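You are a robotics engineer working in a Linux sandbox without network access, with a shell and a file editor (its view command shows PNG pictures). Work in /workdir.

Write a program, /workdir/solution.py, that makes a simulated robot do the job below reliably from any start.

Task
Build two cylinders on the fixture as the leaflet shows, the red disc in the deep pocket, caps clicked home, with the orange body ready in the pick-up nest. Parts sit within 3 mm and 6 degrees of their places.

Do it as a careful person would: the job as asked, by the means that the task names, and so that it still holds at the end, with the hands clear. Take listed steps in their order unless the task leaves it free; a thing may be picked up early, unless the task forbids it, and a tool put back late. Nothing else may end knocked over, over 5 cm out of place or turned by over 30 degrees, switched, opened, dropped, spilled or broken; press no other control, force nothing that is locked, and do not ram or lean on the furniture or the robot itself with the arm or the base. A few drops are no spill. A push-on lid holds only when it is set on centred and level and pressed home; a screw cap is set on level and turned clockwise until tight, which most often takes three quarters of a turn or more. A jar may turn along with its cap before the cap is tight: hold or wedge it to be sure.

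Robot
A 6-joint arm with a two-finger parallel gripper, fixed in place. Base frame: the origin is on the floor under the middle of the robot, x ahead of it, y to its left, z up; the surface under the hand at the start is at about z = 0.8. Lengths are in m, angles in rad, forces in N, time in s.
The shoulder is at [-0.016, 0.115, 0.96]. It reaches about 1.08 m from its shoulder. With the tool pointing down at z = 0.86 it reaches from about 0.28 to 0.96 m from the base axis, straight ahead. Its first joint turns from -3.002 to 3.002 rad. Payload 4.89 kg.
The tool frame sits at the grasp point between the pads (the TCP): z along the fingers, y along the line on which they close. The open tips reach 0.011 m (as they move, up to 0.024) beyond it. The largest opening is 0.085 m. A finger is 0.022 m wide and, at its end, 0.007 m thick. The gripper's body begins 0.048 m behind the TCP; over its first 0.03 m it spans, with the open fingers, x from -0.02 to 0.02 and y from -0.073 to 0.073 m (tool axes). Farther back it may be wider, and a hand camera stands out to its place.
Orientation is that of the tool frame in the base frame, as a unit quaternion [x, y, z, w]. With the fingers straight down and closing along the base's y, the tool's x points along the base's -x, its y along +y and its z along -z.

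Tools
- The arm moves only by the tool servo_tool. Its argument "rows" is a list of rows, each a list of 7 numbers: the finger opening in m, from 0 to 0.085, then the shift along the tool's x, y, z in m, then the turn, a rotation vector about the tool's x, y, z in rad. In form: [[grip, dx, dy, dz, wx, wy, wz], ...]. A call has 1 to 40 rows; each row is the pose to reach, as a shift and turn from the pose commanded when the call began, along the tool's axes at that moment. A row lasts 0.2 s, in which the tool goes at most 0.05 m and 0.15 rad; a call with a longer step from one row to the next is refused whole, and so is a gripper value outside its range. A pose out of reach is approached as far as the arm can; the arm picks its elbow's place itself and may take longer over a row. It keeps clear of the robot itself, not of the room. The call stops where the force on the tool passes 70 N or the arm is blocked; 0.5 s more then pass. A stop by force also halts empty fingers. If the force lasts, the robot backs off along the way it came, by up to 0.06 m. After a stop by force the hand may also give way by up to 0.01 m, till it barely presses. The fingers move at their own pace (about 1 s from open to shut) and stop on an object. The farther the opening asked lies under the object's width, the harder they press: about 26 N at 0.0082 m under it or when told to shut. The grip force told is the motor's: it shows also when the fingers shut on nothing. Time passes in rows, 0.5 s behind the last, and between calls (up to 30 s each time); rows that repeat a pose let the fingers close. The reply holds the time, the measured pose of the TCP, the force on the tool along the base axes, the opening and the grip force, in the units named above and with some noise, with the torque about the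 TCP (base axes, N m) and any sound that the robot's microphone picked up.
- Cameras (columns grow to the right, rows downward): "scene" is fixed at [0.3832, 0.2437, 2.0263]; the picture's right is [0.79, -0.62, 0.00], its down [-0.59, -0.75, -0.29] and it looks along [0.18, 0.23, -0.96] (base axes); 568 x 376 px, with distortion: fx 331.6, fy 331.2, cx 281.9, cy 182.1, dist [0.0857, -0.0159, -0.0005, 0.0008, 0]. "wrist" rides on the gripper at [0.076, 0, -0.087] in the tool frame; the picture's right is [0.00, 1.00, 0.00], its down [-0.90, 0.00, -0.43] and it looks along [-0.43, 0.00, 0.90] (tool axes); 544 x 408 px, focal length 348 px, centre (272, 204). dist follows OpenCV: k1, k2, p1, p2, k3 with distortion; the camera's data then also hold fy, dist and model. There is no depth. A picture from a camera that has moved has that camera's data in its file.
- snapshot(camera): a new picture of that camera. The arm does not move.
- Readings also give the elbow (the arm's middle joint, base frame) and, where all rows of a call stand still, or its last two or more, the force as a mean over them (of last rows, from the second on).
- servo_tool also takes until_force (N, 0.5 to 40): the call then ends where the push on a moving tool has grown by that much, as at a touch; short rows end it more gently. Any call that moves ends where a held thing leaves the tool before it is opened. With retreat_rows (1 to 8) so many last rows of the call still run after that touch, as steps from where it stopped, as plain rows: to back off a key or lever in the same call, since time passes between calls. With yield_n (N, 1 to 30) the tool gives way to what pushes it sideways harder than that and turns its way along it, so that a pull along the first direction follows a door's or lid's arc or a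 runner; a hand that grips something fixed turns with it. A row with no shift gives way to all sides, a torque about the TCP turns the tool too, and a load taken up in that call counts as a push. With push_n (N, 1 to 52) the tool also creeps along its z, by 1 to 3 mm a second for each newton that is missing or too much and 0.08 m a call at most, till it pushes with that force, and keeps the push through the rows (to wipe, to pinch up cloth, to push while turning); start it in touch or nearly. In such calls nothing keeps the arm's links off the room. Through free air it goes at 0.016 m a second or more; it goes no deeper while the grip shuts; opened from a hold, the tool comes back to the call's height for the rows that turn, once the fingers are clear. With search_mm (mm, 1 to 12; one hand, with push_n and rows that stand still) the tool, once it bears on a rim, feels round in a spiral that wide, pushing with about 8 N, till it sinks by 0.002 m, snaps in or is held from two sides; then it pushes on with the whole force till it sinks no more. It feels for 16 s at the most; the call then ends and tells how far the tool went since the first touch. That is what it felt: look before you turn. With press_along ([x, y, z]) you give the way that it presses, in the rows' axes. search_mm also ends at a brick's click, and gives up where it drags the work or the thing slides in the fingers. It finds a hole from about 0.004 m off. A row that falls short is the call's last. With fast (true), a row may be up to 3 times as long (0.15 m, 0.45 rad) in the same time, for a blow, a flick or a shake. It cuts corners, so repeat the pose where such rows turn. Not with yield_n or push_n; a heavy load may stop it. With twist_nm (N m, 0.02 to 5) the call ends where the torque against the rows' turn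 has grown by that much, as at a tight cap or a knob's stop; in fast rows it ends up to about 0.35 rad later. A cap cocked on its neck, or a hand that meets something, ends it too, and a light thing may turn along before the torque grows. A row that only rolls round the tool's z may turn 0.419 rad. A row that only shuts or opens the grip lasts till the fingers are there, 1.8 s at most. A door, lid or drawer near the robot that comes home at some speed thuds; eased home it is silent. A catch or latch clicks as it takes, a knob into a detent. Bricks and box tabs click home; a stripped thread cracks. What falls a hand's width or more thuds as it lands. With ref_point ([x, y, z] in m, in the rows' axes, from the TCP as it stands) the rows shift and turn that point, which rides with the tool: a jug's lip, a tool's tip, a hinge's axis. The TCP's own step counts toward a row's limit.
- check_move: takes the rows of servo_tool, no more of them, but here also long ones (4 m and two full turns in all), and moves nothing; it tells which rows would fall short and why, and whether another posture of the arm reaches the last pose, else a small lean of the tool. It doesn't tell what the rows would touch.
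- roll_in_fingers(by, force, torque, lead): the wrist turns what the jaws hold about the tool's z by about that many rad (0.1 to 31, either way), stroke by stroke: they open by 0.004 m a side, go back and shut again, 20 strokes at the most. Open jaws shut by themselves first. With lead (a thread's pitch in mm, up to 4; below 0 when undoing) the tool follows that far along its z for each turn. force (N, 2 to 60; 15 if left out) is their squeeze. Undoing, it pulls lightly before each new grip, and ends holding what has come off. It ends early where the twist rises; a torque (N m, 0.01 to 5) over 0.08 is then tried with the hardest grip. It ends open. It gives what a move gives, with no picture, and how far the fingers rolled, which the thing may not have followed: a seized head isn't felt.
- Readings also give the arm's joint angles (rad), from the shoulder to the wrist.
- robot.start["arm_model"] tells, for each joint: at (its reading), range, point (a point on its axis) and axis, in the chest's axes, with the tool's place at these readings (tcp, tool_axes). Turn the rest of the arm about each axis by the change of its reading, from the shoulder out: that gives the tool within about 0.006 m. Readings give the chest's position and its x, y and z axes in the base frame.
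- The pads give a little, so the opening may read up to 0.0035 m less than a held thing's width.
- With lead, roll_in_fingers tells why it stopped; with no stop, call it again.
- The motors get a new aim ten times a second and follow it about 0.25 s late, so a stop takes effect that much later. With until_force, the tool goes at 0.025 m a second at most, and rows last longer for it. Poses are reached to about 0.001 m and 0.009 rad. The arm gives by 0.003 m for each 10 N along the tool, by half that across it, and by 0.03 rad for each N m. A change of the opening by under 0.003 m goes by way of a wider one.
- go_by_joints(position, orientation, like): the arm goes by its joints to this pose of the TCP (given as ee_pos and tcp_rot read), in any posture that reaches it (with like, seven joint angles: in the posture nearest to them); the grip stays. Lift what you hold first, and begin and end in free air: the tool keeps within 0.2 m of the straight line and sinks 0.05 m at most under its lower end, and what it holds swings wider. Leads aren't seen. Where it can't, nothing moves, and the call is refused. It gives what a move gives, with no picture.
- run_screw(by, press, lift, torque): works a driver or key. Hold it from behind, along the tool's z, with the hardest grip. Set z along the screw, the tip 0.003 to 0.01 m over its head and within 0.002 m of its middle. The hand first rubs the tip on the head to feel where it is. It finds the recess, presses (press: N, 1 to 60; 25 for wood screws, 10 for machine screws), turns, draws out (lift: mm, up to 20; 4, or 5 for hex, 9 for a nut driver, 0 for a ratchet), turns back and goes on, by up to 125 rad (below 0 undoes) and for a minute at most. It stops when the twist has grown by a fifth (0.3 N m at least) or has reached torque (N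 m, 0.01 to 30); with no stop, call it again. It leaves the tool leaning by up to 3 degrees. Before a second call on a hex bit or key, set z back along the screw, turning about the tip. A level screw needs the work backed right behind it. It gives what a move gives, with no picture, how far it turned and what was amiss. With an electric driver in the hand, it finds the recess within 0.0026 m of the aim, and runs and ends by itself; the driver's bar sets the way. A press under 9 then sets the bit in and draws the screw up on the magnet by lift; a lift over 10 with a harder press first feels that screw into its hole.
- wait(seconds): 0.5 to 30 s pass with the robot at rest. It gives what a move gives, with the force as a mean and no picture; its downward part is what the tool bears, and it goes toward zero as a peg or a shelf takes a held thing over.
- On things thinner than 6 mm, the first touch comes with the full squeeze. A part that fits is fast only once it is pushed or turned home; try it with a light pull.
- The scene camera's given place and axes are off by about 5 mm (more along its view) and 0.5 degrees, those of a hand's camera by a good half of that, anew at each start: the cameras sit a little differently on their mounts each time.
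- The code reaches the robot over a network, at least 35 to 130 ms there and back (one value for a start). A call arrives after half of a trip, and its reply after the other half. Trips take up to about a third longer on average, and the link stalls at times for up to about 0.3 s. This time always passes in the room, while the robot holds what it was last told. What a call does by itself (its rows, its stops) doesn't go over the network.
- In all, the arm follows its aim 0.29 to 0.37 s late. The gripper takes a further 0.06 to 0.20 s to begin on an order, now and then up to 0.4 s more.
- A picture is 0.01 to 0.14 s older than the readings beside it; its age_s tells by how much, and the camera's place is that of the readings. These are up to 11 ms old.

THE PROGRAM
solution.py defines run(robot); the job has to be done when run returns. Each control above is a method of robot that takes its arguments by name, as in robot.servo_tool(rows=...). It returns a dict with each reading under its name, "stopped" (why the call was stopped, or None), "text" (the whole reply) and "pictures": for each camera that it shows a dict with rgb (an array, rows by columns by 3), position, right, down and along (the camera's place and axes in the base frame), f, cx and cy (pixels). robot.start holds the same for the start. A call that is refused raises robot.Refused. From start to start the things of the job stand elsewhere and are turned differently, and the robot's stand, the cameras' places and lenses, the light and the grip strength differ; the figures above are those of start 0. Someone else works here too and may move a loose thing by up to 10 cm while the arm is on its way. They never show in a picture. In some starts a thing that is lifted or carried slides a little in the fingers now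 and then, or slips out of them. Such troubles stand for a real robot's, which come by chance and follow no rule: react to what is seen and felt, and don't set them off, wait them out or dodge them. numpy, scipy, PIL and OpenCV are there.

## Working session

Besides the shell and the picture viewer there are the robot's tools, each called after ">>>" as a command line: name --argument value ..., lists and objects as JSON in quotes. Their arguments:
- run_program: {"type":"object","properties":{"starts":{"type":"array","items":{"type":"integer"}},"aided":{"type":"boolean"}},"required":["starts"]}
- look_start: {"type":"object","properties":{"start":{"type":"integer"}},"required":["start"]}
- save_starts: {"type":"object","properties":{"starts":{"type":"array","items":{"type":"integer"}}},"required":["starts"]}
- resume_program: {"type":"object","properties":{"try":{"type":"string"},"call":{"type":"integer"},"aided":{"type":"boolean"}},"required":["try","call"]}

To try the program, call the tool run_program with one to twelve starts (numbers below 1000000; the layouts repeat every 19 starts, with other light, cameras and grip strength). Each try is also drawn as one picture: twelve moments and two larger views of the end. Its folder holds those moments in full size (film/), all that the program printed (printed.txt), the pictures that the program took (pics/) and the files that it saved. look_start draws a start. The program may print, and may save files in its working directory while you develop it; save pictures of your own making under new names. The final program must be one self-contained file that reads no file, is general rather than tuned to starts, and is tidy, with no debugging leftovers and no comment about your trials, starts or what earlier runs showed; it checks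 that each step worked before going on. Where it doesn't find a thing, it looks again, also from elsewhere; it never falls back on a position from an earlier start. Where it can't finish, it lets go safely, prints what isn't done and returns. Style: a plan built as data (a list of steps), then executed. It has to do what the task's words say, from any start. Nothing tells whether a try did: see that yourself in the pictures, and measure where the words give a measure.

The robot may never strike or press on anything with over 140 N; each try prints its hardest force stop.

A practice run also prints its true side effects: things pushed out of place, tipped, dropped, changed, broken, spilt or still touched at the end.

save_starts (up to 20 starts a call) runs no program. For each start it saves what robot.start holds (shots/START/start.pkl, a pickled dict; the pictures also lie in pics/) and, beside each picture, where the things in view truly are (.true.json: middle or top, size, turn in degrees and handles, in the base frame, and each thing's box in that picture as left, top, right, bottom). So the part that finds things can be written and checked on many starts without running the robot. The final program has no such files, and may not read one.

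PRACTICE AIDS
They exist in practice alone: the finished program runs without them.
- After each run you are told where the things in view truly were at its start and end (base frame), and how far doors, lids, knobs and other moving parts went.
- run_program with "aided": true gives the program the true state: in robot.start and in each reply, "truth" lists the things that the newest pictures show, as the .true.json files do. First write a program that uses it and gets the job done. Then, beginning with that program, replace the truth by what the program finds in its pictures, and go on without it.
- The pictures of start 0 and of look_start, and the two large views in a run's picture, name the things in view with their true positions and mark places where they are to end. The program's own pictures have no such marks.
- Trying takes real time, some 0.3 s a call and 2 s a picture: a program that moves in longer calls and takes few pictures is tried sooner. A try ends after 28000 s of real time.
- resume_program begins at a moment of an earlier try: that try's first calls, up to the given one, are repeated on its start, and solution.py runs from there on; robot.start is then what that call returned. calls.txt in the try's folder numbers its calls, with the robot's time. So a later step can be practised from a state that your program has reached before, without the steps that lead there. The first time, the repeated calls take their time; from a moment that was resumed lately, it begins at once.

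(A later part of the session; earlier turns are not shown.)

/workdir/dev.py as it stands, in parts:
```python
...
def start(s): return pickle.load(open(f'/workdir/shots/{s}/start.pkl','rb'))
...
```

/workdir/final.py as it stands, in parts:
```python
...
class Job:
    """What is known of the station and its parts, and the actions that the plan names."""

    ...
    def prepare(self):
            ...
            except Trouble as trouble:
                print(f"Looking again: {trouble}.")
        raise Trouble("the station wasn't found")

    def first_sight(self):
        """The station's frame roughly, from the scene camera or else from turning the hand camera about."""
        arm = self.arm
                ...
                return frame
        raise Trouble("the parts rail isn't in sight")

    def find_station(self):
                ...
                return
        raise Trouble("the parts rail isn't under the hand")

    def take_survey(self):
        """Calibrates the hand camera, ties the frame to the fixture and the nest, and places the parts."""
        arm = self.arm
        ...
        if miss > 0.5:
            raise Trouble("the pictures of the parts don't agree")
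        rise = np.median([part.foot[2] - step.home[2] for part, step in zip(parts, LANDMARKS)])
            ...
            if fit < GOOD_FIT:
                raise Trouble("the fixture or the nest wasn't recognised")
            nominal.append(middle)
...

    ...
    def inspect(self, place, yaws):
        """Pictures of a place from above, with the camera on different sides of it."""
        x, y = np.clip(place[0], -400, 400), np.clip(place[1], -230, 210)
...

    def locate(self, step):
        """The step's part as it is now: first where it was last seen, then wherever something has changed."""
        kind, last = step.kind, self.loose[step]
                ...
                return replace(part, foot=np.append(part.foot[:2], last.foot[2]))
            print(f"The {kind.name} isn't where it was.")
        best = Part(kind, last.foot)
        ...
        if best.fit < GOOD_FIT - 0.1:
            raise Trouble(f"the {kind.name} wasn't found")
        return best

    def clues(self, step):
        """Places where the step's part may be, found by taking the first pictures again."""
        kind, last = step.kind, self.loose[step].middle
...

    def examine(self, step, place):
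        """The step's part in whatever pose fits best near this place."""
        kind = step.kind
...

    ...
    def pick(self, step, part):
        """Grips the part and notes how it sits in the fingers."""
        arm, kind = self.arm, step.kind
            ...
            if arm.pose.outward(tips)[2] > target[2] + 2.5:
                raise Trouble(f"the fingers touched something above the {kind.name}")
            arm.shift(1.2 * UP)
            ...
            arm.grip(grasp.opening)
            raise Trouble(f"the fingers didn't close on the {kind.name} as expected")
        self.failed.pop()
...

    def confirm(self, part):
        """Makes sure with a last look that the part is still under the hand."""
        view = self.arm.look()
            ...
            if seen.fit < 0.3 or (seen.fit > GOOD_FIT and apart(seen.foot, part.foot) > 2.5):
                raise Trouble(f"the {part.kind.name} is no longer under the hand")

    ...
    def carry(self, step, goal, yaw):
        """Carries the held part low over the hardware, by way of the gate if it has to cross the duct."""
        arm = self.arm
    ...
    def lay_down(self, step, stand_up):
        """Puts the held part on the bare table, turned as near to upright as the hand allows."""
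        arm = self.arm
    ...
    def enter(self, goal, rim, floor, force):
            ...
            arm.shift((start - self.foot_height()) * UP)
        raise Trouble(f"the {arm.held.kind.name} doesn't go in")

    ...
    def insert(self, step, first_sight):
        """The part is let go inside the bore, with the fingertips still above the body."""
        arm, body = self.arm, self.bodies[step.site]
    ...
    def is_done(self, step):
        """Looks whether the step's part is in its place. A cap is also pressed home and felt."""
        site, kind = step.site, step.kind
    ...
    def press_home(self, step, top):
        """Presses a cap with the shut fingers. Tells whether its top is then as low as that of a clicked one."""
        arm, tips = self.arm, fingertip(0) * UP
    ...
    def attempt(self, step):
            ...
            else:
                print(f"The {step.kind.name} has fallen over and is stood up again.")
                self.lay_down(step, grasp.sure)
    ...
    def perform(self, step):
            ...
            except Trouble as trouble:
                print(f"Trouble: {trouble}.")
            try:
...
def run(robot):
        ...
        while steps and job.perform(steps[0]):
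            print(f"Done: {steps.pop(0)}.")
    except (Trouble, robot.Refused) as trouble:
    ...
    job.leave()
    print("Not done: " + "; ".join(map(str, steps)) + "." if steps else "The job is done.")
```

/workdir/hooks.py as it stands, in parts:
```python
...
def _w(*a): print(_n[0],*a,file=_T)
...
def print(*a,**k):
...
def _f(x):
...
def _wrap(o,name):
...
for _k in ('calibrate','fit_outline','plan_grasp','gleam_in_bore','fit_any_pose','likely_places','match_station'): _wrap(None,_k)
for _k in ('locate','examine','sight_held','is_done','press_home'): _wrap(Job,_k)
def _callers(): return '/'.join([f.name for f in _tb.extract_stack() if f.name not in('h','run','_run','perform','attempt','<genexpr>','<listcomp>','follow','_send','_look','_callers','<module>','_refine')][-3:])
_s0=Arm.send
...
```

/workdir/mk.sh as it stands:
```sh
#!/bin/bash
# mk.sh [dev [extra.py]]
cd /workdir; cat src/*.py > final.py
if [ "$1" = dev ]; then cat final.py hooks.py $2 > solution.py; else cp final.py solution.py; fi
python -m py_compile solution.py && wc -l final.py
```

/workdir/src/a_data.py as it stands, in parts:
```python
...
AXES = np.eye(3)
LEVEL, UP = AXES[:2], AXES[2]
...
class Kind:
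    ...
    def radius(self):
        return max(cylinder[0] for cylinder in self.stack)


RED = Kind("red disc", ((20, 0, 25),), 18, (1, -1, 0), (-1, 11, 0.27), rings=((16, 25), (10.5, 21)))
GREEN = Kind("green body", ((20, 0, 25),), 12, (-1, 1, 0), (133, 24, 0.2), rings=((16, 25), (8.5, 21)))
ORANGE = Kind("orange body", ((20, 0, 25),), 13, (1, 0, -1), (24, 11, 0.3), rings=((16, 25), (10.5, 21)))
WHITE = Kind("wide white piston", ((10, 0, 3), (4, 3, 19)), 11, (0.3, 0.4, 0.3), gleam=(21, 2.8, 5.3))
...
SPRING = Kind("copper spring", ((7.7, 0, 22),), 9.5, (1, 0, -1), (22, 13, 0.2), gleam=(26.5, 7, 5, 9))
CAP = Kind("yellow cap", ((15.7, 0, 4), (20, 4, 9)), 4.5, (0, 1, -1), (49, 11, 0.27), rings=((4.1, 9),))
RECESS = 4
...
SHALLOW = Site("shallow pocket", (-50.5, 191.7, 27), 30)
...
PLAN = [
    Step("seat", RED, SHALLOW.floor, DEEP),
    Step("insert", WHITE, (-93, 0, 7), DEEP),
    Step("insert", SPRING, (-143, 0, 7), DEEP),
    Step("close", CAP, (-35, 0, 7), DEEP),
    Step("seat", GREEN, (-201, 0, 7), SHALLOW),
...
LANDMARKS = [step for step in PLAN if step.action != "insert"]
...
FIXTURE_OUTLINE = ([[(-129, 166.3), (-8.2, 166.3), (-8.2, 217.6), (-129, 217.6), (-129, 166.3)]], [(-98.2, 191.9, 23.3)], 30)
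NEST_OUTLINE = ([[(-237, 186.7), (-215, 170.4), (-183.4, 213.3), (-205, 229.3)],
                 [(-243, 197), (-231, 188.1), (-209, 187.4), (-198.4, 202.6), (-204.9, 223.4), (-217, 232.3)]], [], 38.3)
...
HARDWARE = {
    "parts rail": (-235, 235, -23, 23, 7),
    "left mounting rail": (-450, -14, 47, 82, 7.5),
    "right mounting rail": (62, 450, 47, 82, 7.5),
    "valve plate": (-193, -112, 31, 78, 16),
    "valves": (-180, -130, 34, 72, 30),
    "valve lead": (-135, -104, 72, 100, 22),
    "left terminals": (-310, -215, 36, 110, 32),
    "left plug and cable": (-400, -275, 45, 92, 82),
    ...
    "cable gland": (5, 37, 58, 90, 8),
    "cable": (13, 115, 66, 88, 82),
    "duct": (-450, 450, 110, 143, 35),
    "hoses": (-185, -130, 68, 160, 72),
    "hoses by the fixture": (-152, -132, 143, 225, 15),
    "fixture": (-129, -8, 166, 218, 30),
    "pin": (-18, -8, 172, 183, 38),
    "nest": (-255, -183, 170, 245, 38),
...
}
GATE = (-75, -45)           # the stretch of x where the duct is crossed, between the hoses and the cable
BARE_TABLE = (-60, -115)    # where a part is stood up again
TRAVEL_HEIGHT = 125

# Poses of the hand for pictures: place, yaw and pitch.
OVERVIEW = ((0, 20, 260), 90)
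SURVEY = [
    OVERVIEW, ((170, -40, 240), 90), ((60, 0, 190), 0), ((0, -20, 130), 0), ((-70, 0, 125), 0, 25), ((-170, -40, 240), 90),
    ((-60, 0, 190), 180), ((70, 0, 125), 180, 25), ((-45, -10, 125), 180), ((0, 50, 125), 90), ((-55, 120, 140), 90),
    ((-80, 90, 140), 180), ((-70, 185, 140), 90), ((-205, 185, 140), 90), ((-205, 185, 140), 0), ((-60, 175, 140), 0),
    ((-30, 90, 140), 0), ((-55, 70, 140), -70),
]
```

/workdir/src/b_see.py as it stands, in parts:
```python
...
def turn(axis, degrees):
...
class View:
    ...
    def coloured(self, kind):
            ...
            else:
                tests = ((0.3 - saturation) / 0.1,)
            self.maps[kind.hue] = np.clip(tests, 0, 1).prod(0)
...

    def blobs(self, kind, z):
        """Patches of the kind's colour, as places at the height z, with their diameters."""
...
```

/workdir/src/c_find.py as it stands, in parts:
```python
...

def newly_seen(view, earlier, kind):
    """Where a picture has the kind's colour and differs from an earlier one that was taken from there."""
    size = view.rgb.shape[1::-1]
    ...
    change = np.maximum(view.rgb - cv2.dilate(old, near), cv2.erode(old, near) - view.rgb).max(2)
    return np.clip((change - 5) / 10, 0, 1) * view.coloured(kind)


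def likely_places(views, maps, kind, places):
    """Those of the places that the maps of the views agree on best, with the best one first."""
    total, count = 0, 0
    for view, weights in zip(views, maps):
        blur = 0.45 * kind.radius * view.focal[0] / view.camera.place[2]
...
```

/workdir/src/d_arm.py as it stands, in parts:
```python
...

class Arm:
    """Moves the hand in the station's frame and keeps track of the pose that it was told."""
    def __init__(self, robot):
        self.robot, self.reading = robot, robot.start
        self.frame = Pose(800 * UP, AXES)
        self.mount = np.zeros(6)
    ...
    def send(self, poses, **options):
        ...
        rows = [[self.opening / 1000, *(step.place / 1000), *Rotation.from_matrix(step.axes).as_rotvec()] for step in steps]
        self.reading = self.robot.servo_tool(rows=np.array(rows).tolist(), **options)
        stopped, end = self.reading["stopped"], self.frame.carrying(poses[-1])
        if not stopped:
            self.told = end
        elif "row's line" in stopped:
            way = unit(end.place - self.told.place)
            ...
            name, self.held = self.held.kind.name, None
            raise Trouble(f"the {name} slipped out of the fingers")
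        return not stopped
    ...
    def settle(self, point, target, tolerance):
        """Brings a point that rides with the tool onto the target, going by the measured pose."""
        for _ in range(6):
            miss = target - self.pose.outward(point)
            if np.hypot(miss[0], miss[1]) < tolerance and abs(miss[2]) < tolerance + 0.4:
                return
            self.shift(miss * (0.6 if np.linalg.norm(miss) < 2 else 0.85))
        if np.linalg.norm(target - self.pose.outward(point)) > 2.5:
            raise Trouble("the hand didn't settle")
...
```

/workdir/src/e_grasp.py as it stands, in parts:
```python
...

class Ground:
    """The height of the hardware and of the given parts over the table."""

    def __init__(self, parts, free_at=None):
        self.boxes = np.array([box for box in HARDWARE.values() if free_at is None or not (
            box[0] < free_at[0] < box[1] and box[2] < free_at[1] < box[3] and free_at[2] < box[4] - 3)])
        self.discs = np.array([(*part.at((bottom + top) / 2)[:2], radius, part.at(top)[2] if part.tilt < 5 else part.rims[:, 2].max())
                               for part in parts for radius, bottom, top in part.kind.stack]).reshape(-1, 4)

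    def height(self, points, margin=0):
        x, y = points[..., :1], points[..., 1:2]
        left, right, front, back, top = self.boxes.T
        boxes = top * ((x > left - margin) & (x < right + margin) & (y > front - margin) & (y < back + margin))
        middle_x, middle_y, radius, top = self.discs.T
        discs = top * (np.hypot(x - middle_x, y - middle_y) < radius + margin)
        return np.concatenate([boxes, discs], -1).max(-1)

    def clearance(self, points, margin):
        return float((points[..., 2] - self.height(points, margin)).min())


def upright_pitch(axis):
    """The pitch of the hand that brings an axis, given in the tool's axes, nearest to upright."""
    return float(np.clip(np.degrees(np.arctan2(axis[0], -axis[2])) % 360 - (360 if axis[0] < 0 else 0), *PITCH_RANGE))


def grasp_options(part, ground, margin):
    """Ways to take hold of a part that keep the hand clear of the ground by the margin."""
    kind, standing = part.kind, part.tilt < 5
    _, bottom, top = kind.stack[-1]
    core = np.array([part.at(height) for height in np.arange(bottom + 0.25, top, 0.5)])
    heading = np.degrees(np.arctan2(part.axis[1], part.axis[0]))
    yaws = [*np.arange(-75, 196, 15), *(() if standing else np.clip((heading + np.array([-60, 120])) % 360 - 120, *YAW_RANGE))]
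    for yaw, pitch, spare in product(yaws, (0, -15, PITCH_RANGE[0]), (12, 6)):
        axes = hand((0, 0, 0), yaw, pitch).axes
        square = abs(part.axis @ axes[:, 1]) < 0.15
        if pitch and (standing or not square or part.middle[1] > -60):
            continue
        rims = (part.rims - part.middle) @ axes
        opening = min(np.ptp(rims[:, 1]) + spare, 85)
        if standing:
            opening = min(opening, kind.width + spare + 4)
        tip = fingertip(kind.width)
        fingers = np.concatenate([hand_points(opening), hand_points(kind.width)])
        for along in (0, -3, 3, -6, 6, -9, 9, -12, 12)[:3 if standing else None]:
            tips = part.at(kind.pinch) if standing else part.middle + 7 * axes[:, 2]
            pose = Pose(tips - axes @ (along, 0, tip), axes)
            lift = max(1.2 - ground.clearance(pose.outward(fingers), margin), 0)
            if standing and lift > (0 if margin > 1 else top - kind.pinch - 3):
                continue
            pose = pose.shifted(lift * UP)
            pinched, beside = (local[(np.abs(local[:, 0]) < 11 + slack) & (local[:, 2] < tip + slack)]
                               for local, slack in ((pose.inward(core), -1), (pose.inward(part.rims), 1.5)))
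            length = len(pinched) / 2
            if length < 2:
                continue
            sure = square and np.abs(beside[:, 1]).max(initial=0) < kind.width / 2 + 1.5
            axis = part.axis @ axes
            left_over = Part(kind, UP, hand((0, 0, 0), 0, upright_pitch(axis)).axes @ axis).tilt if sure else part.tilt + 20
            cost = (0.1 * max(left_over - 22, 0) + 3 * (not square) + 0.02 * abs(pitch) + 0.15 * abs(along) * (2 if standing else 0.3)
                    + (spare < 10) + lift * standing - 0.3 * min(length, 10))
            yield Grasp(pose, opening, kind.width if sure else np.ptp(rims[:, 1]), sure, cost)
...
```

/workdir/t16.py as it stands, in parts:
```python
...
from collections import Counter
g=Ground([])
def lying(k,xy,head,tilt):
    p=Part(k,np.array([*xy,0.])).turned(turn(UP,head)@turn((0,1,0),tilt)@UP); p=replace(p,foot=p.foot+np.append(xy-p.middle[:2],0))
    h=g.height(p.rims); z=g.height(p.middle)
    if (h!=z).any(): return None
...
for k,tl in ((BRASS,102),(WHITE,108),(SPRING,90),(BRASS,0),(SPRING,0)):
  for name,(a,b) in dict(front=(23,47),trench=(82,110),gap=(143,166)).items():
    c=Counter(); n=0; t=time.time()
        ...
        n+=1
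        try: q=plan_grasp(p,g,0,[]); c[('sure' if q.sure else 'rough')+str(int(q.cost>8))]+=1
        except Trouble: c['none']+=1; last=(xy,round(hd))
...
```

```bash
cd /workdir && python - <<'EOF'
import re
def sub(path,old,new,count=1):
    s=open(path).read(); assert s.count(old)>=1,(path,old[:60]); open(path,'w').write(s.replace(old,new,count))
a='src/a_data.py'
sub(a,'''    "left mounting rail": (-450, -14, 47, 82, 7.5),
''','''    "left mounting rail, front": (-450, -14, 47, 52, 7.5),
    "left mounting rail, back": (-450, -14, 77, 82, 7.5),
''')
sub(a,'''    "valve lead": (-135, -104, 72, 100, 22),
''','')
sub(a,'''    "cable": (13, 115, 66, 88, 82),
''','')
sub(a,'''    "hoses": (-185, -130, 68, 160, 72),
    "hoses by the fixture": (-152, -132, 143, 225, 15),
''','')
sub(a,'''    "pin": (-18, -8, 172, 183, 38),''','''    "pin": (-23, -11, 170, 181, 38),''')
sub(a,'''GATE = (-75, -45)''','''LEADS = {
    "valve lead": (-135, -104, 72, 100, 22),
    "cable": (13, 115, 66, 88, 82),
    "hoses": (-185, -130, 68, 160, 72),
    "hoses by the fixture": (-152, -132, 143, 225, 15),
}
GATE = (-75, -45)''')
sub(a,'''TRAVEL_HEIGHT = 125''','''TRAVEL_HEIGHT = 125
TABLE_HEIGHT = 800          # roughly, in the robot's base frame''')

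d='src/d_arm.py'
sub(d,"self.frame = Pose(800 * UP, AXES)","self.frame = Pose(TABLE_HEIGHT * UP, AXES)")
sub(d,'''        for _ in range(6):
            miss = target - self.pose.outward(point)
            if np.hypot(miss[0], miss[1]) < tolerance and abs(miss[2]) < tolerance + 0.4:
                return
            self.shift(miss * (0.6 if np.linalg.norm(miss) < 2 else 0.85))
''','''        for _ in range(5):
            miss = target - self.pose.outward(point)
            if np.hypot(miss[0], miss[1]) < tolerance and abs(miss[2]) < tolerance + 0.5:
                return
            self.shift(miss * np.clip(0.2 + 0.25 * np.linalg.norm(miss), 0.4, 0.9))
''')

e='src/e_grasp.py'
s=open(e).read()
i=s.index('class Ground'); j=s.index('def upright_pitch')
s=s[:i]+'''class Ground:
    """The height over the table of some boxes and parts."""

    def __init__(self, boxes, parts):
        self.boxes = np.array(list(boxes), float)
        self.discs = np.array([(*part.at((bottom + top) / 2)[:2], radius, part.at(top)[2] if part.tilt < 5 else part.rims[:, 2].max())
                               for part in parts for radius, bottom, top in part.kind.stack]).reshape(-1, 4)

    def clearance(self, points, margin):
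        """How high the lowest of the points is over the ground, with everything made wider by the margin."""
        x, y = points[:, :1], points[:, 1:2]
        left, right, front, back, top = self.boxes.T
        boxes = top * ((x > left - margin) & (x < right + margin) & (y > front - margin) & (y < back + margin))
        middle_x, middle_y, radius, top = self.discs.T
        discs = top * (np.hypot(x - middle_x, y - middle_y) < radius + margin)
        return float((points[:, 2] - np.concatenate([boxes, discs], 1).max(1)).min())


def boxes_around(place, leads=True):
    """The boxes of the hardware, but for those that this place lies in, since they are hollow there."""
    return [(left, right, front, back, top) for left, right, front, back, top in (HARDWARE | LEADS if leads else HARDWARE).values()
            if not (left < place[0] < right and front < place[1] < back and place[2] < top - 3)]


'''+s[j:]
i=s.index('def upright_pitch')
s=s[:i]+'''def upright_pitch(axis):
    """The pitch of the hand that brings an axis, given in the tool's axes, nearest to upright."""
    wanted = np.degrees(np.arctan2(axis[0], -axis[2]))
    return float(np.clip((wanted - np.mean(PITCH_RANGE) + 180) % 360 - 180 + np.mean(PITCH_RANGE), *PITCH_RANGE))


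def grasp_options(part, ground, margin):
    """Ways to take hold of a part that keep the hand clear of the ground by the margin."""
    kind, standing = part.kind, part.tilt < 5
    _, bottom, top = kind.stack[-1]
    core = np.array([part.at(height) for height in np.arange(bottom + 0.25, top, 0.5)])
    heading = np.degrees(np.arctan2(part.axis[1], part.axis[0]))
    yaws = [*np.arange(-75, 196, 15), *(() if standing else np.clip((heading + np.array([-60, 120])) % 360 - 120, *YAW_RANGE))]
    slides = np.linspace(-1, 1, 3) * 3 if standing and margin > 1 else np.arange(-9, 10, 1.5 if margin > 1 else 1)
    tip, floor = fingertip(kind.width), part.rims[:, 2].min()
    for yaw, pitch, spare in product(yaws, (0, -20, PITCH_RANGE[0]), (12, 6)):
        axes = hand((0, 0, 0), yaw, pitch).axes
        square = abs(part.axis @ axes[:, 1]) < 0.15
        if pitch and (standing or not square or part.middle[1] > -60):
            continue
        span = np.ptp(part.rims @ axes[:, 1])
        opening = min(min(span, kind.width + 4) + spare if standing else span + spare, 85)
        fingers = np.concatenate([hand_points(opening), hand_points(kind.width)])
        for along in slides:
            tips = part.at(kind.pinch) if standing else part.middle + 7 * axes[:, 2]
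            pose = Pose(tips - axes @ (along, 0, tip), axes)
            points = pose.outward(fingers)
            lift = max(1.2 - ground.clearance(points, margin), 0 if standing else floor + 1 - points[:, 2].min(), 0)
            if standing and lift > (0 if margin > 1 else top - kind.pinch - 3):
                continue
            pose = pose.shifted(lift * UP)
            pinched, beside = (local[(np.abs(local[:, 0]) < 11 + slack) & (local[:, 2] < tip + slack)]
                               for local, slack in ((pose.inward(core), -1), (pose.inward(part.rims), 1.5)))
            length = len(pinched) / 2
            if length < 2:
                continue
            sure = square and np.abs(beside[:, 1]).max(initial=0) < kind.width / 2 + 1.5
            axis = part.axis @ axes
            left_over = Part(kind, UP, hand((0, 0, 0), 0, upright_pitch(axis)).axes @ axis).tilt if sure else part.tilt + 20
            cost = (0.1 * max(left_over - 22, 0) + 3 * (not square) + 0.02 * abs(pitch) + abs(along) * (0.3 if standing else 0.05)
                    + (spare < 10) + lift * standing - 0.3 * min(length, 10))
            yield Grasp(pose, opening, kind.width if sure else span, sure, cost)


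def plan_grasp(part, others, yaw, failed):
    """The best grasp near this yaw, and unlike the ones that have failed. Tight ones are a last resort."""
    def cost(grasp):
        like = sum(abs(grasp.pose.axes[:, 1] @ other.pose.axes[:, 1]) > 0.9 for other in failed
                   if apart(other.pose.place, grasp.pose.place) < 20)
        return grasp.cost + 0.004 * abs(hand_angles(grasp.pose)[0] - yaw) + 4 * like

    options = []
    for margin, leads, penalty in ((2.5, True, 0), (1, False, 5), (0, False, 9), (-2, False, 16)):
        if options and min(map(cost, options)) < penalty - 3:
            break
        ground = Ground(boxes_around(part.middle, leads), others)
        options += [replace(grasp, cost=grasp.cost + penalty) for grasp in grasp_options(part, ground, margin)]
    if not options:
        raise Trouble(f"the fingers can't get at the {part.kind.name}")
    return min(options, key=cost)
'''
open(e,'w').write(s)
EOF
python - <<'EOF'
s=open('/workdir/t16.py').read()
s=s.replace("g=Ground([])","g=Ground((HARDWARE|LEADS).values(),[])\nH=lambda P: np.array([-g.clearance(np.array([[*q[:2],0.]]),0) for q in np.atleast_2d(P)])")
s=s.replace("g.height(p.rims)","H(p.rims)").replace("g.height(p.middle)","H(p.middle)[0]").replace("plan_grasp(p,g,","plan_grasp(p,[],").replace("dict(front=(23,47),","dict(front=(23,47),din=(52,77),").replace("str(int(q.cost>8))","'/%d'%(q.cost//5*5)")
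open('/workdir/t16.py','w').write(s)
EOF
cd /workdir; python t16.py
```

```text
narrow brass piston 102 front {'rough/15': 6, 'sure/15': 1, 'sure/10': 1}  0.6
narrow brass piston 102 din {'rough/15': 6, 'sure/10': 2}  0.6
narrow brass piston 102 trench {'rough/15': 5, 'rough/10': 2, 'sure/5': 1}  0.5
narrow brass piston 102 gap {'rough/15': 8}  0.6
wide white piston 108 front {'rough/15': 8}  0.6
wide white piston 108 din {'rough/15': 7, 'rough/20': 1}  0.6
wide white piston 108 trench {'rough/15': 4, 'sure/15': 1, 'rough/10': 3}  0.5
wide white piston 108 gap {'rough/15': 8}  0.6
copper spring 90 front {'rough/15': 5, 'sure/10': 2, 'sure/15': 1}  0.6
copper spring 90 din {'sure/0': 2, 'rough/10': 3, 'sure/10': 2, 'sure/15': 1}  0.5
copper spring 90 trench {'rough/5': 1, 'rough/10': 4, 'sure/0': 1, 'sure/5': 1, 'sure/10': 1}  0.5
copper spring 90 gap {'rough/15': 8}  0.6
narrow brass piston 0 front {'sure/-5': 8}  0.1
narrow brass piston 0 din {'sure/-5': 8}  0.1
narrow brass piston 0 trench {'sure/0': 5, 'sure/-5': 3}  0.1
narrow brass piston 0 gap {'sure/5': 8}  0.3
copper spring 0 front {'sure/-5': 8}  0.1
copper spring 0 din {'sure/-5': 8}  0.1
copper spring 0 trench {'sure/-5': 4, 'sure/0': 4}  0.1
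copper spring 0 gap {'sure/5': 8}  0.3
```

```bash
cd /workdir && cat > src/f_job.py <<'EOF'


# ---------------------------------------------------------------- the job

ATTEMPTS = 14
GOOD_FIT = 0.55
PECKS = [(0, 0), (0, 0), (0.8, 0), (-0.8, 0), (0, 0.8), (0, -0.8), (1.6, 0), (-1.6, 0), (1, 1.2), (-1, -1.2),
         (-1, 1.2), (1, -1.2), (2.5, 0), (-2.5, 0), (3.4, 0), (-3.4, 0)]


class Job:
    """What is known of the station and its parts, and the actions that the plan names."""

    def __init__(self, robot):
        self.arm = Arm(robot)
        self.start = self.arm.tool
        self.survey = []        # the first pictures
        self.parts = {}         # for each step, its part as it was last seen
        self.strayed = set()    # the steps whose part may have moved since
        self.fallen = set()     # the steps whose part has fallen at some time
        self.bodies = {}        # for each site, the body in it
        self.failed = []        # grasps that didn't work

    def others(self, step):
        return [part for other, part in self.parts.items() if other is not step]

    # ------------------------------------------------------------ getting the lie of the land

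    def prepare(self):
        for _ in range(3):
            try:
                self.find_station()
                return self.take_survey()
            except Trouble as trouble:
                print(f"Looking again: {trouble}.")
        raise Trouble("the station wasn't found")

    def first_sight(self):
        """The station's frame roughly, from the scene camera or else from turning the hand camera about."""
        arm, views = self.arm, []
        arm.frame = Pose(TABLE_HEIGHT * UP, AXES)
        for yaw in (0, 45, 90, -45, -90):
            arm.travel(hand(arm.frame.inward(self.start.place), yaw))
            views += [arm.look("scene"), arm.look()]
            for view, tolerance in product(views[-2:], (25, 40)):
                if frame := match_station(view, tolerance, 4):
                    return frame
        for view in views:
            if frame := match_station(view, 15, 3):
                return frame
        raise Trouble("the parts rail isn't in sight")

    def find_station(self):
        arm = self.arm
        arm.frame = self.first_sight()
        for _ in range(4):
            frame = match_station(arm.look_from(hand(*OVERVIEW)), 15, 3)
            if frame is None:
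                break
            moved, arm.frame = apart(frame.place, arm.frame.place), frame
            if moved < 20:
                return
        raise Trouble("the parts rail isn't under the hand")

    def take_survey(self):
        """Calibrates the hand camera, ties the frame to the fixture and the nest, and places the parts."""
        arm = self.arm
        views = [arm.look_from(hand(*stop)) for stop in SURVEY]
        arm.mount, parts, miss = calibrate(views, [Part(step.kind, np.array(step.home, float)) for step in LANDMARKS])
        if miss > 0.5:
            raise Trouble("the pictures of the parts don't agree")
        rise = np.median([part.foot[2] - step.home[2] for part, step in zip(parts, LANDMARKS)])
        self.reframe(views, Pose(rise * UP, AXES))
        nominal, seen = [], []
        for outline in (FIXTURE_OUTLINE, NEST_OUTLINE):
            middle = outline_of(*outline)[0].mean(0)
            close = [view for view in views if view.camera.inward(middle)[2] < 240 and view.shows(Part(CAP, middle), 0.95)]
            shift, fit = fit_outline(close, outline, 18) if close else (None, 0)
            if fit < GOOD_FIT:
                raise Trouble("the fixture or the nest wasn't recognised")
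            nominal.append(middle)
            seen.append(middle + shift)
        self.reframe(views, rigid_fit(nominal, seen, 0))
        self.survey = views
        for step in PLAN:
            guess = Part(step.kind, np.array(step.home, float))
            self.parts[step] = scan([view for view in views if view.shows(guess, 1)] or views[:1], guess, 27)

    def reframe(self, views, correction):
        self.arm.frame = self.arm.frame.carrying(correction)
        for view in views:
            view.set_camera(self.arm.frame, self.arm.mount)

    # ------------------------------------------------------------ finding a part

    def inspect(self, place, yaws):
        """Pictures of a place from above, with the camera on different sides of it."""
        x, y = np.clip(place[0], -400, 400), np.clip(place[1], -230, 210)
        if y > 90:
            x = np.clip(x, -235, 30)
        here = hand_angles(self.arm.aim)[0]
        order = yaws if abs(here - yaws[0]) <= abs(here - yaws[-1]) else yaws[::-1]
        return [self.arm.look_from(hand((x, y, max(TRAVEL_HEIGHT, place[2] + 85)), yaw)) for yaw in order]

    def locate(self, step):
        """The step's part as it is now: first where it was last seen, then wherever something has changed."""
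        kind, last = step.kind, self.parts[step]
        if step not in self.strayed:
            views = self.inspect(last.middle, (90, 0))
            lowest = SHALLOW.rim if apart(last.foot, SHALLOW.floor) < 3 else -np.inf
            part = refine(views, scan(views, last, 8, lowest), AXES, lowest)
            if part.fit > GOOD_FIT and abs(part.foot[2] - last.foot[2]) < 3.5:
                return replace(part, foot=np.append(part.foot[:2], last.foot[2]))
            print(f"The {kind.name} isn't where it was.")
        best = Part(kind, last.foot)
        for place in self.clues(step):
            best = max(best, self.examine(step, place), key=lambda part: part.fit)
            if best.fit > GOOD_FIT + 0.1:
                break
        if best.fit < GOOD_FIT - 0.1:
            raise Trouble(f"the {kind.name} wasn't found")
        return best

    def clues(self, step):
        """Places where the step's part may be, found by taking the first pictures again."""
        kind, last = step.kind, self.parts[step].middle
        if last[1] < -60:
            yield last
        nearest = sorted(self.survey, key=lambda view: apart(view.on_level(view.centre - (0, 40), 0), last))
        views, maps, tried = [], [], []
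        for batch, reach in ((nearest[:7], 110), (nearest[7:], 330)):
            for earlier in (view for view in self.survey if view in batch):
                pose = earlier.tool.seen_from(self.arm.frame)
                views.append(self.arm.look_from(hand(pose.place, *hand_angles(pose))))
                maps.append(newly_seen(views[-1], earlier) * views[-1].coloured_apart_from(kind, self.others(step)))
            low, high = np.maximum(last[:2] - reach, (-420, -230)), np.minimum(last[:2] + reach, (420, 300))
            for place in likely_places(views, maps, kind, block((*low, 4), (*high, 68), 4)):
                if all(apart(place, other) > 10 for other in tried):
                    tried.append(place)
                    yield place
        yield np.array(step.home) + kind.height / 2 * UP

    def examine(self, step, place):
        """The step's part in whatever pose fits best near this place."""
        kind, others = step.kind, self.others(step)
        views = self.inspect(place, (180, 90, 0))
        if kind.hue:
            maps = [view.coloured_apart_from(kind, others) for view in views]
            place = (likely_places(views, maps, kind, block(place - 20, place + 20, 2)) or [place])[0]
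        part = fit_any_pose(views, kind, place)
        if part.tilt < (4 if kind.rings else 12):
            part = refine(views, part.turned(UP), AXES)
        if any(kind.resembles(other.kind) and np.linalg.norm(part.middle - other.middle) < 0.4 * other.kind.radius for other in others):
            return replace(part, fit=0)
        return part

    # ------------------------------------------------------------ taking and carrying

    def pick(self, step, part):
        """Grips the part and notes how it sits in the fingers."""
        arm, kind = self.arm, step.kind
        grasp = plan_grasp(part, self.others(step), step.site.yaw, self.failed)
        tips = fingertip(grasp.width) * UP
        target = grasp.pose.outward(tips)
        above = 8 - Ground(boxes_around(part.middle), [part, *self.others(step)]).clearance(grasp.pose.outward(hand_points(grasp.opening)), 12)
        arm.travel(grasp.pose.shifted(above * UP), grasp.opening)
        arm.settle(tips, target + above * UP, 0.9 if grasp.cost < 4 else 0.4)
        self.confirm(part)
        self.failed.append(grasp)
        if arm.lower(above, 5, 3):
            if arm.pose.outward(tips)[2] > target[2] + 3:
                raise Trouble(f"the fingers touched something above the {kind.name}")
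            arm.shift(1.2 * UP)
        else:
            arm.settle(tips, target, 0.8)
        arm.grip(0)
        least, most = (kind.width - 4.5, kind.width + 2) if grasp.sure else (3, 80)
        if not least < arm.width < most:
            self.strayed.add(step)
            arm.grip(grasp.opening)
            raise Trouble(f"the fingers didn't close on the {kind.name} as expected")
        self.failed.pop()
        held = part.seen_from(arm.pose)
        if grasp.sure:
            held = held.turned(held.axis * (1, 0, 1))
            held = replace(held, foot=held.foot * (1, 0, 1))
        arm.held = held
        return grasp

    def confirm(self, part):
        """Makes sure with a last look that the part is still under the hand."""
        view = self.arm.look()
        if part.tilt < 5 and view.shows(part, 0.6):
            seen = scan([view], part, 6)
            if seen.fit < 0.3 or (seen.fit > GOOD_FIT and apart(seen.foot, part.foot) > 2.5):
                raise Trouble(f"the {part.kind.name} is no longer under the hand")

    def sight_held(self):
        """Looks whether the held part has slid down or turned between the pads."""
        arm = self.arm
        pose, views = arm.pose, [arm.look()]
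        part, down = arm.held.carried_by(pose), pose.axes[:, 2]
        pinched, fits = part.at((part.kind.pinch + part.kind.height) / 2), {}
        for angle in range(-24, 25, 2):
            lean = turn(pose.axes[:, 1], angle)
            guess = Part(part.kind, pinched + lean @ (part.foot - pinched), lean @ part.axis)
            fits[angle] = best_shift(views, best_shift(views, guess, grid(10, 0.5, down), outline_score), grid(1.5, 0.15, down), edge_score)
        angle = max(fits, key=lambda other: fits[other].fit)
        seen = fits[angle if abs(angle) > 3 else 0]
        if np.linalg.norm(seen.foot - part.foot) > 1.5:
            print(f"The {part.kind.name} has slid in the fingers.")
            arm.held = seen.seen_from(pose)

    def carry(self, step, goal, yaw):
        """Carries the held part low over the hardware, by way of the gate if it has to cross the duct."""
        arm = self.arm
        start, (first_yaw, pitch) = arm.aim.place, hand_angles(arm.aim)
        stops = [(start[0], start[1], first_yaw)]
        if (start[1] < 150) != (goal[1] < 150) or 30 < start[1] < 150:
            gate = np.clip(start[0] if start[1] > 30 else goal[0], *GATE)
            stops.append((gate, np.clip(start[1], 0, 165), first_yaw))
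            stops.append((gate, np.clip(goal[1], 0, 165), yaw))
        stops.append((goal[0], goal[1], yaw))
        load = np.concatenate([hand_points(arm.width), arm.held.rims])
        swept = np.concatenate([hand((x, y, 0), turned, pitch).outward(load)
                                for a, b in zip(stops, stops[1:]) for x, y, turned in np.linspace(a, b, 25)])
        ground = Ground((HARDWARE | LEADS).values(), self.others(step))
        height = max(9 - ground.clearance(swept, 5), start[2] + 10)
        self.strayed.add(step)
        if not arm.shift((height - start[2]) * UP, 12):
            raise Trouble(f"the {step.kind.name} is caught")
        arm.go(*(hand((x, y, height), turned, pitch) for x, y, turned in stops[1:]), pace=22)

    def lay_down(self, step, stand_up):
        """Puts the held part on the bare table, turned as near to upright as the hand allows."""
        arm = self.arm
        pitch = upright_pitch(arm.held.axis) if stand_up else hand_angles(arm.aim)[1]
        yaw = 0 if stand_up else min((0, 90, 180), key=lambda turned: (hand((0, 0, 0), turned).axes @ arm.held.axis)[0])
        self.carry(step, BARE_TABLE, yaw)
        tilted = hand((*BARE_TABLE, 0), yaw, pitch)
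        load = np.concatenate([hand_points(arm.width), hand_points(arm.width + 16), arm.held.rims])
        middle = tilted.outward(arm.held.middle)
        resting = tilted.shifted((BARE_TABLE[0] - middle[0], BARE_TABLE[1] - middle[1], -tilted.outward(load)[:, 2].min()))
        arm.go(resting.shifted(22 * UP), pace=12)
        if not arm.lower(14, 4, 2):
            arm.lower(14, 3)
        self.parts[step] = arm.held.carried_by(arm.pose)
        arm.shift(0.8 * UP)
        arm.release(15)
        arm.shift(40 * UP)

    # ------------------------------------------------------------ the actions of the plan

    def bring(self, step, goal, rim):
        """Carries the held part over the goal and holds it upright above the rim."""
        arm = self.arm
        self.carry(step, goal, step.site.yaw)
        if step.kind.rings:
            self.sight_held()
        axes, above = hand((0, 0, 0), step.site.yaw, upright_pitch(arm.held.axis)).axes, np.append(goal[:2], rim + 10)
        arm.go(Pose(above - axes @ arm.held.foot, axes), pace=10)
        arm.settle(arm.held.foot, above, 1.2)

    def foot_height(self):
        return self.arm.pose.outward(self.arm.held.foot)[2]

    def enter(self, goal, rim, least, floor, force):
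        """Lowers the held part toward the floor. If it sticks before the least depth, it is tried a little aside."""
        arm = self.arm
        if arm.lower(self.foot_height() - rim - 2.5, force, 1.5):
            rim = self.foot_height()
            arm.shift(2.5 * UP)
        for aside in PECKS:
            arm.settle(arm.held.foot, np.append(goal[:2] + arm.pose.axes[:2, :2] @ aside, rim + 2.5), 0.55)
            if not arm.lower(self.foot_height() - floor, force) or self.foot_height() < rim - least:
                return
            arm.shift((rim + 2.5 - self.foot_height()) * UP)
        raise Trouble(f"the {arm.held.kind.name} doesn't go in")

    def seat(self, step):
        goal, rim = np.array(step.site.floor), step.site.rim
        self.bring(step, goal, rim)
        self.enter(goal, rim, max(rim - goal[2] - 3, 1.5), goal[2] - 3, 5)
        self.let_go(step)

    def insert(self, step):
        """The part is let go inside the bore, with the fingertips still above the body."""
        arm, body = self.arm, self.bodies[step.site]
        top = body.at(body.kind.height)
        self.bring(step, top, top[2])
        below_tips = arm.pose.outward(hand_points(arm.width))[:, 2].min() - self.foot_height()
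        self.enter(top, top[2] - RECESS, 1.8, top[2] + 2 - below_tips, 3)
        self.let_go(step)

    def close(self, step):
        body = self.bodies[step.site]
        top = body.at(body.kind.height)
        self.bring(step, top, top[2])
        self.enter(top, top[2] + 0.8, 2.2, top[2] - RECESS - 1, 6)
        self.arm.lower(self.foot_height() - top[2] + RECESS + 4, 10)
        self.let_go(step)

    def let_go(self, step):
        self.parts[step] = self.arm.held.carried_by(self.arm.pose)
        self.arm.release()
        self.arm.rise()

    # ------------------------------------------------------------ checking

    def is_done(self, step):
        """Looks whether the step's part is in its place. A cap is also pressed home and felt."""
        site, kind, body = step.site, step.kind, self.bodies.get(step.site)
        if self.arm.held or step not in self.strayed or apart(self.parts[step].foot, site.floor) > 45:
            return False
        if step.action == "insert":
            views = [self.arm.look_from(hand(body.foot + (45, 0, TRAVEL_HEIGHT - body.foot[2]), 0)), *self.inspect(body.middle, (90,))]
            if gleam_in_bore(views, kind, body) < 0.3:
                return False
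            self.parts[step] = Part(kind, body.at(2))
            return True
        foot = body.at(body.kind.height - RECESS) if body else np.array(site.floor)
        lowest = foot[2] + RECESS - 0.5 if body else site.rim
        views = self.inspect(foot, (90, 0))
        part = refine(views, scan(views, Part(kind, foot), 4, lowest), AXES, lowest)
        if part.fit < 0.45 or apart(part.foot, foot) > 2.2 or abs(part.foot[2] - foot[2]) > (4.5 if body else 2):
            return False
        if step in self.fallen and face_score(views, part) < face_score(views, part.turned(-UP)):
            return False
        if body and not self.press_home(step, foot + kind.height * UP):
            return False
        self.parts[step] = replace(part, foot=np.append(part.foot[:2], foot[2]))
        self.bodies.setdefault(site, self.parts[step])
        return True

    def press_home(self, step, top):
        """Presses a cap with the shut fingers. Tells whether its top is then as low as that of a clicked one."""
        arm, tips = self.arm, fingertip(0) * UP
        arm.travel(hand(top + (fingertip(0) + 14) * UP, step.site.yaw), 0)
        arm.grip(0)
        for force in (20, 30, 38):
            arm.settle(tips, top + 7 * UP, 1)
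            arm.lower(20, force)
            pressed = arm.pose.outward(tips)[2]
            arm.shift((top[2] + 7 - pressed) * UP)
            if abs(pressed - top[2] - 0.3) < 1.5:
                return True
        return False

    # ------------------------------------------------------------ carrying out a step

    def attempt(self, step):
        """Fetches the step's part and either puts it in its place or, if it has fallen over, stands it up."""
        arm = self.arm
        try:
            if arm.held:
                self.lay_down(step, True)
            part = self.parts[step] = self.locate(step)
            if part.tilt < 5:
                self.strayed.discard(step)
                self.pick(step, part)
                getattr(self, step.action)(step)
            else:
                print(f"The {step.kind.name} has fallen over and is stood up again.")
                self.fallen.add(step)
                self.strayed.add(step)
                self.lay_down(step, self.pick(step, part).sure)
        except Slip as slip:
            print(f"Trouble: {slip}.")
            self.fallen.add(step)
            self.strayed.add(step)
            self.parts[step] = Part(step.kind, arm.pose.place * (1, 1, 0))

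    def perform(self, step):
        """Tries a step until a check shows that it is done. Tells whether it came to that."""
        for action in (self.attempt, self.is_done) * ATTEMPTS:
            try:
                if action(step):
                    return True
            except Trouble as trouble:
                print(f"Trouble: {trouble}.")
        return False

    def leave(self, step):
        """Lets go of what is held, on the bare table, and takes the hand away."""
        try:
            if self.arm.held:
                self.lay_down(step, True)
            if self.survey:
                self.arm.travel(hand(*OVERVIEW))
        except Trouble as trouble:
            print(f"Trouble: {trouble}.")


def run(robot):
    job, steps = Job(robot), list(PLAN)
    try:
        job.prepare()
        while steps and job.perform(steps[0]):
            print(f"Done: {steps.pop(0)}.")
    except Exception as error:
        print(f"Stopped: {error}.")
    job.leave(steps[0] if steps else None)
    print("Not done: " + "; ".join(map(str, steps)) + "." if steps else "The job is done.")
EOF
python - <<'EOF'
def sub(path,old,new,count=1):
    s=open(path).read(); assert s.count(old)>=1,(path,old[:60]); open(path,'w').write(s.replace(old,new,count))
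import os; os.chdir('/workdir')
sub('src/a_data.py','''        return max(cylinder[0] for cylinder in self.stack)
''','''        return max(cylinder[0] for cylinder in self.stack)

    def resembles(self, other):
        """Whether the two kinds are near in colour."""
        return bool(self.hue and other.hue) and abs(self.hue[0] - other.hue[0]) < 30
''')
sub('src/b_see.py','''    def blobs(self''','''    def coloured_apart_from(self, kind, parts):
        """The same, without the pixels of those parts that could be taken for this kind."""
        mask = np.ones(self.rgb.shape[:2], np.uint8)
        for part in parts:
            if kind.resembles(part.kind) and self.camera.inward(part.middle)[2] > 40:
                cv2.fillConvexPoly(mask, cv2.convexHull(self.pixels(part.rims).round().astype(np.int32)), 0)
        return self.coloured(kind) * cv2.erode(mask, np.ones((5, 5)))

    def blobs(self''')
sub('src/b_see.py',"tests = ((0.3 - saturation) / 0.1,)","tests = (0.3 - saturation) / 0.1, (value - 70) / 40")
sub('src/c_find.py','''def newly_seen(view, earlier, kind):
    """Where a picture has the kind's colour and differs from an earlier one that was taken from there."""''','''def newly_seen(view, earlier):
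    """Where a picture differs from an earlier one that was taken from there, from 0 to 1."""''')
sub('src/c_find.py'," * view.coloured(kind)\n\n\ndef likely","\n\n\ndef likely")
sub('src/d_arm.py','''class Arm:''','''class Slip(Trouble):
    """The held part has left the fingers."""


class Arm:''')
sub('src/d_arm.py','raise Trouble(f"the {name} slipped','raise Slip(f"the {name} slipped')
sub('src/d_arm.py','''        self.reading = self.robot.servo_tool(rows=np.array(rows).tolist(), **options)
''','''        try:
            self.reading = self.robot.servo_tool(rows=np.array(rows).tolist(), **options)
        except self.robot.Refused as refusal:
            raise Trouble(f"a move was refused ({refusal})") from refusal
''')
h=open('hooks.py').read()
h=h.replace("for _k in ('locate','examine','sight_held','is_done','press_home'): _wrap(Job,_k)","""for _k in ('locate','examine','press_home'): _wrap(Job,_k)
_sh=Job.sight_held
def _sight(s):
    b=s.arm.held; _sh(s)
    if s.arm.held is not b: _w('    slid',_f(b),_f(s.arm.held))
Job.sight_held=_sight
_pf=Job.perform
def _perform(s,step):
    try: return _pf(s,step)
    except Exception: _w(_tb.format_exc()); raise
Job.perform=_perform
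_pp=Job.prepare
def _prepare(s):
    try: return _pp(s)
    except Exception: _w(_tb.format_exc()); raise
Job.prepare=_prepare""").replace("'_refine')]","'_refine','_perform','_prepare','_sight')]")
open('hooks.py','w').write(h)
EOF
cat > t17.py <<'EOF'
from dv import *
for s in PLAN:
    others=[Part(o.kind,np.array(o.home,float)) for o in PLAN if o is not s]; t=time.time()
    p=Part(s.kind,np.array(s.home,float)); q=plan_grasp(p,others,s.site.yaw,[])
    above = 8 - Ground(boxes_around(p.middle), [p, *others]).clearance(q.pose.outward(hand_points(q.opening)), 12)
    print(s,q.pose.place,np.round(hand_angles(q.pose)),q.opening,q.width,q.sure,round(q.cost,1),'above',round(above,1),round(time.time()-t,1))
def lying(k,xy,z,head,tilt):
    p=Part(k,np.array([*xy,0.])).turned(turn(UP,head)@turn((0,1,0),tilt)@UP); return replace(p,foot=p.foot+(z-p.rims[:,2].min())*UP)
for k,xy,z,h,tl in ((WHITE,(-60,-115),0,180,110),(WHITE,(-60,-115),0,30,110),(WHITE,(-60,-115),0,-60,110),(SPRING,(-60,-115),0,-60,90),(CAP,(-60,-115),0,0,180),(CAP,(-60,64),7.5,0,180),(CAP,(-60,154),0,90,90),(CAP,(-60,96),0,90,60),(GREEN,(-60,-115),0,170,90),(GREEN,(-60,-115),0,170,180),(GREEN,(-60,90),4,170,90),(GREEN,(-60,90),4,90,30),(WHITE,(-60,-115),0,0,180)):
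    p=lying(k,xy,z,h,tl); t=time.time()
    try:
        q=plan_grasp(p,[],0,[]); a=p.axis@q.pose.axes
        above = 8 - Ground(boxes_around(p.middle), [p]).clearance(q.pose.outward(hand_points(q.opening)), 12)
        print(k.name,xy,h,tl,'->',q.pose.inward(p.middle),np.round(hand_angles(q.pose)),round(q.opening),round(q.width),q.sure,round(q.cost,1),'pitch',round(upright_pitch(a)),'above',round(above),round(time.time()-t,1))
    except Trouble as e: print(e)
EOF
python t17.py
```

```text
red disc to the deep pocket [-50.5  191.7   67.53] [0. 0.] 51.9413160236748 40 True -1.8 above 13.2 0.1
wide white piston to the deep pocket [-93.     0.    42.02] [0. 0.] 24 8 True -2.1 above 15.9 0.1
copper spring to the deep pocket [-143.     0.    40.6] [0. 0.] 27.4 15.4 True -3.0 above 20.1 0.1
yellow cap to the deep pocket [-35.     0.    34.03] [0. 0.] 51.94131602367481 40 True -1.0 above 10.7 0.1
green body to the shallow pocket [-201.      0.     41.53] [0. 0.] 51.94131602367481 40 True -3.0 above 19.2 0.1
narrow brass piston to the shallow pocket [93.    0.   42.02] [0. 0.] 24 8 True -2.1 above 15.9 0.1
copper spring to the shallow pocket [143.    0.   40.6] [0. 0.] 27.4 15.4 True -3.0 above 20.1 0.1
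yellow cap to the shallow pocket [35.    0.   34.03] [-45.   0.] 51.96331376470071 40 True -1.0 above 10.7 0.1
orange body to the pick-up nest [201.     0.    42.53] [-45.   0.] 51.96331376470073 40 True -3.0 above 18.2 0.1
wide white piston (-60, -115) 180 110 -> [ 0.    0.   18.04] [0. 0.] 32 20 False 7.8 pitch 70 above 26 0.6
wide white piston (-60, -115) 30 110 -> [ 0.    0.   18.04] [30.  0.] 32 20 False 7.8 pitch -40 above 26 0.5
wide white piston (-60, -115) -60 110 -> [ 0.    0.   18.04] [-60.   0.] 32 20 False 7.8 pitch -40 above 26 0.7
copper spring (-60, -115) -60 90 -> [ 0.   0.  17.6] [120.   0.] 27 15 True -3.0 pitch 70 above 22 0.2
yellow cap (-60, -115) 0 180 -> [ 8.51  0.   20.31] [  0. -40.] 52 40 True 5.2 pitch 70 above 14 0.9
yellow cap (-60, 64) 0 180 -> [ 0.    0.   19.23] [0. 0.] 52 40 True 7.9 pitch 70 above 15 0.6
yellow cap (-60, 154) 90 90 -> [ 0.    0.   15.53] [90.  0.] 52 40 True 10.3 pitch -40 above 33 0.4
yellow cap (-60, 96) 90 60 -> [ 0.    0.   15.53] [90.  0.] 52 40 True -1.5 pitch -40 above 33 0.1
green body (-60, -115) 170 90 -> [ 0.    0.   15.53] [-10.   0.] 52 40 True -3.0 pitch 70 above 33 0.2
green body (-60, -115) 170 180 -> [ 0.73  0.   16.4 ] [  0. -40.] 52 40 True 2.6 pitch 70 above 30 1.2
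green body (-60, 90) 170 90 -> [ 0.    0.   15.53] [90.  0.] 44 32 False 8.8 pitch -40 above 35 0.4
green body (-60, 90) 90 30 -> [ 0.    0.   15.53] [-85.   0.] 53 40 True -3.0 pitch 30 above 34 0.1
wide white piston (-60, -115) 0 180 -> [ 0.    0.   17.02] [0. 0.] 32 20 False 14.8 pitch 70 above 24 1.8
```

```bash
cd /workdir && sed -i 's/np.arange(-9, 10, 1.5 if margin > 1 else 1)/np.arange(-12, 13, 1.5 if margin > 1 else 1)/' src/e_grasp.py && python t17.py | tail -13 | head -4 && ./mk.sh dev
```

```text
wide white piston (-60, -115) 180 110 -> [-10.5    0.    18.04] [0. 0.] 32 8 True -0.4 pitch 70 above 26 0.2
wide white piston (-60, -115) 30 110 -> [10.5  -0.   18.04] [30.  0.] 32 8 True 2.6 pitch -40 above 26 0.4
wide white piston (-60, -115) -60 110 -> [-10.5    0.    18.04] [120.   0.] 32 8 True -0.4 pitch 70 above 26 0.2
copper spring (-60, -115) -60 90 -> [ 0.   0.  17.6] [120.   0.] 27 15 True -3.0 pitch 70 above 22 0.2
1305 final.py
```

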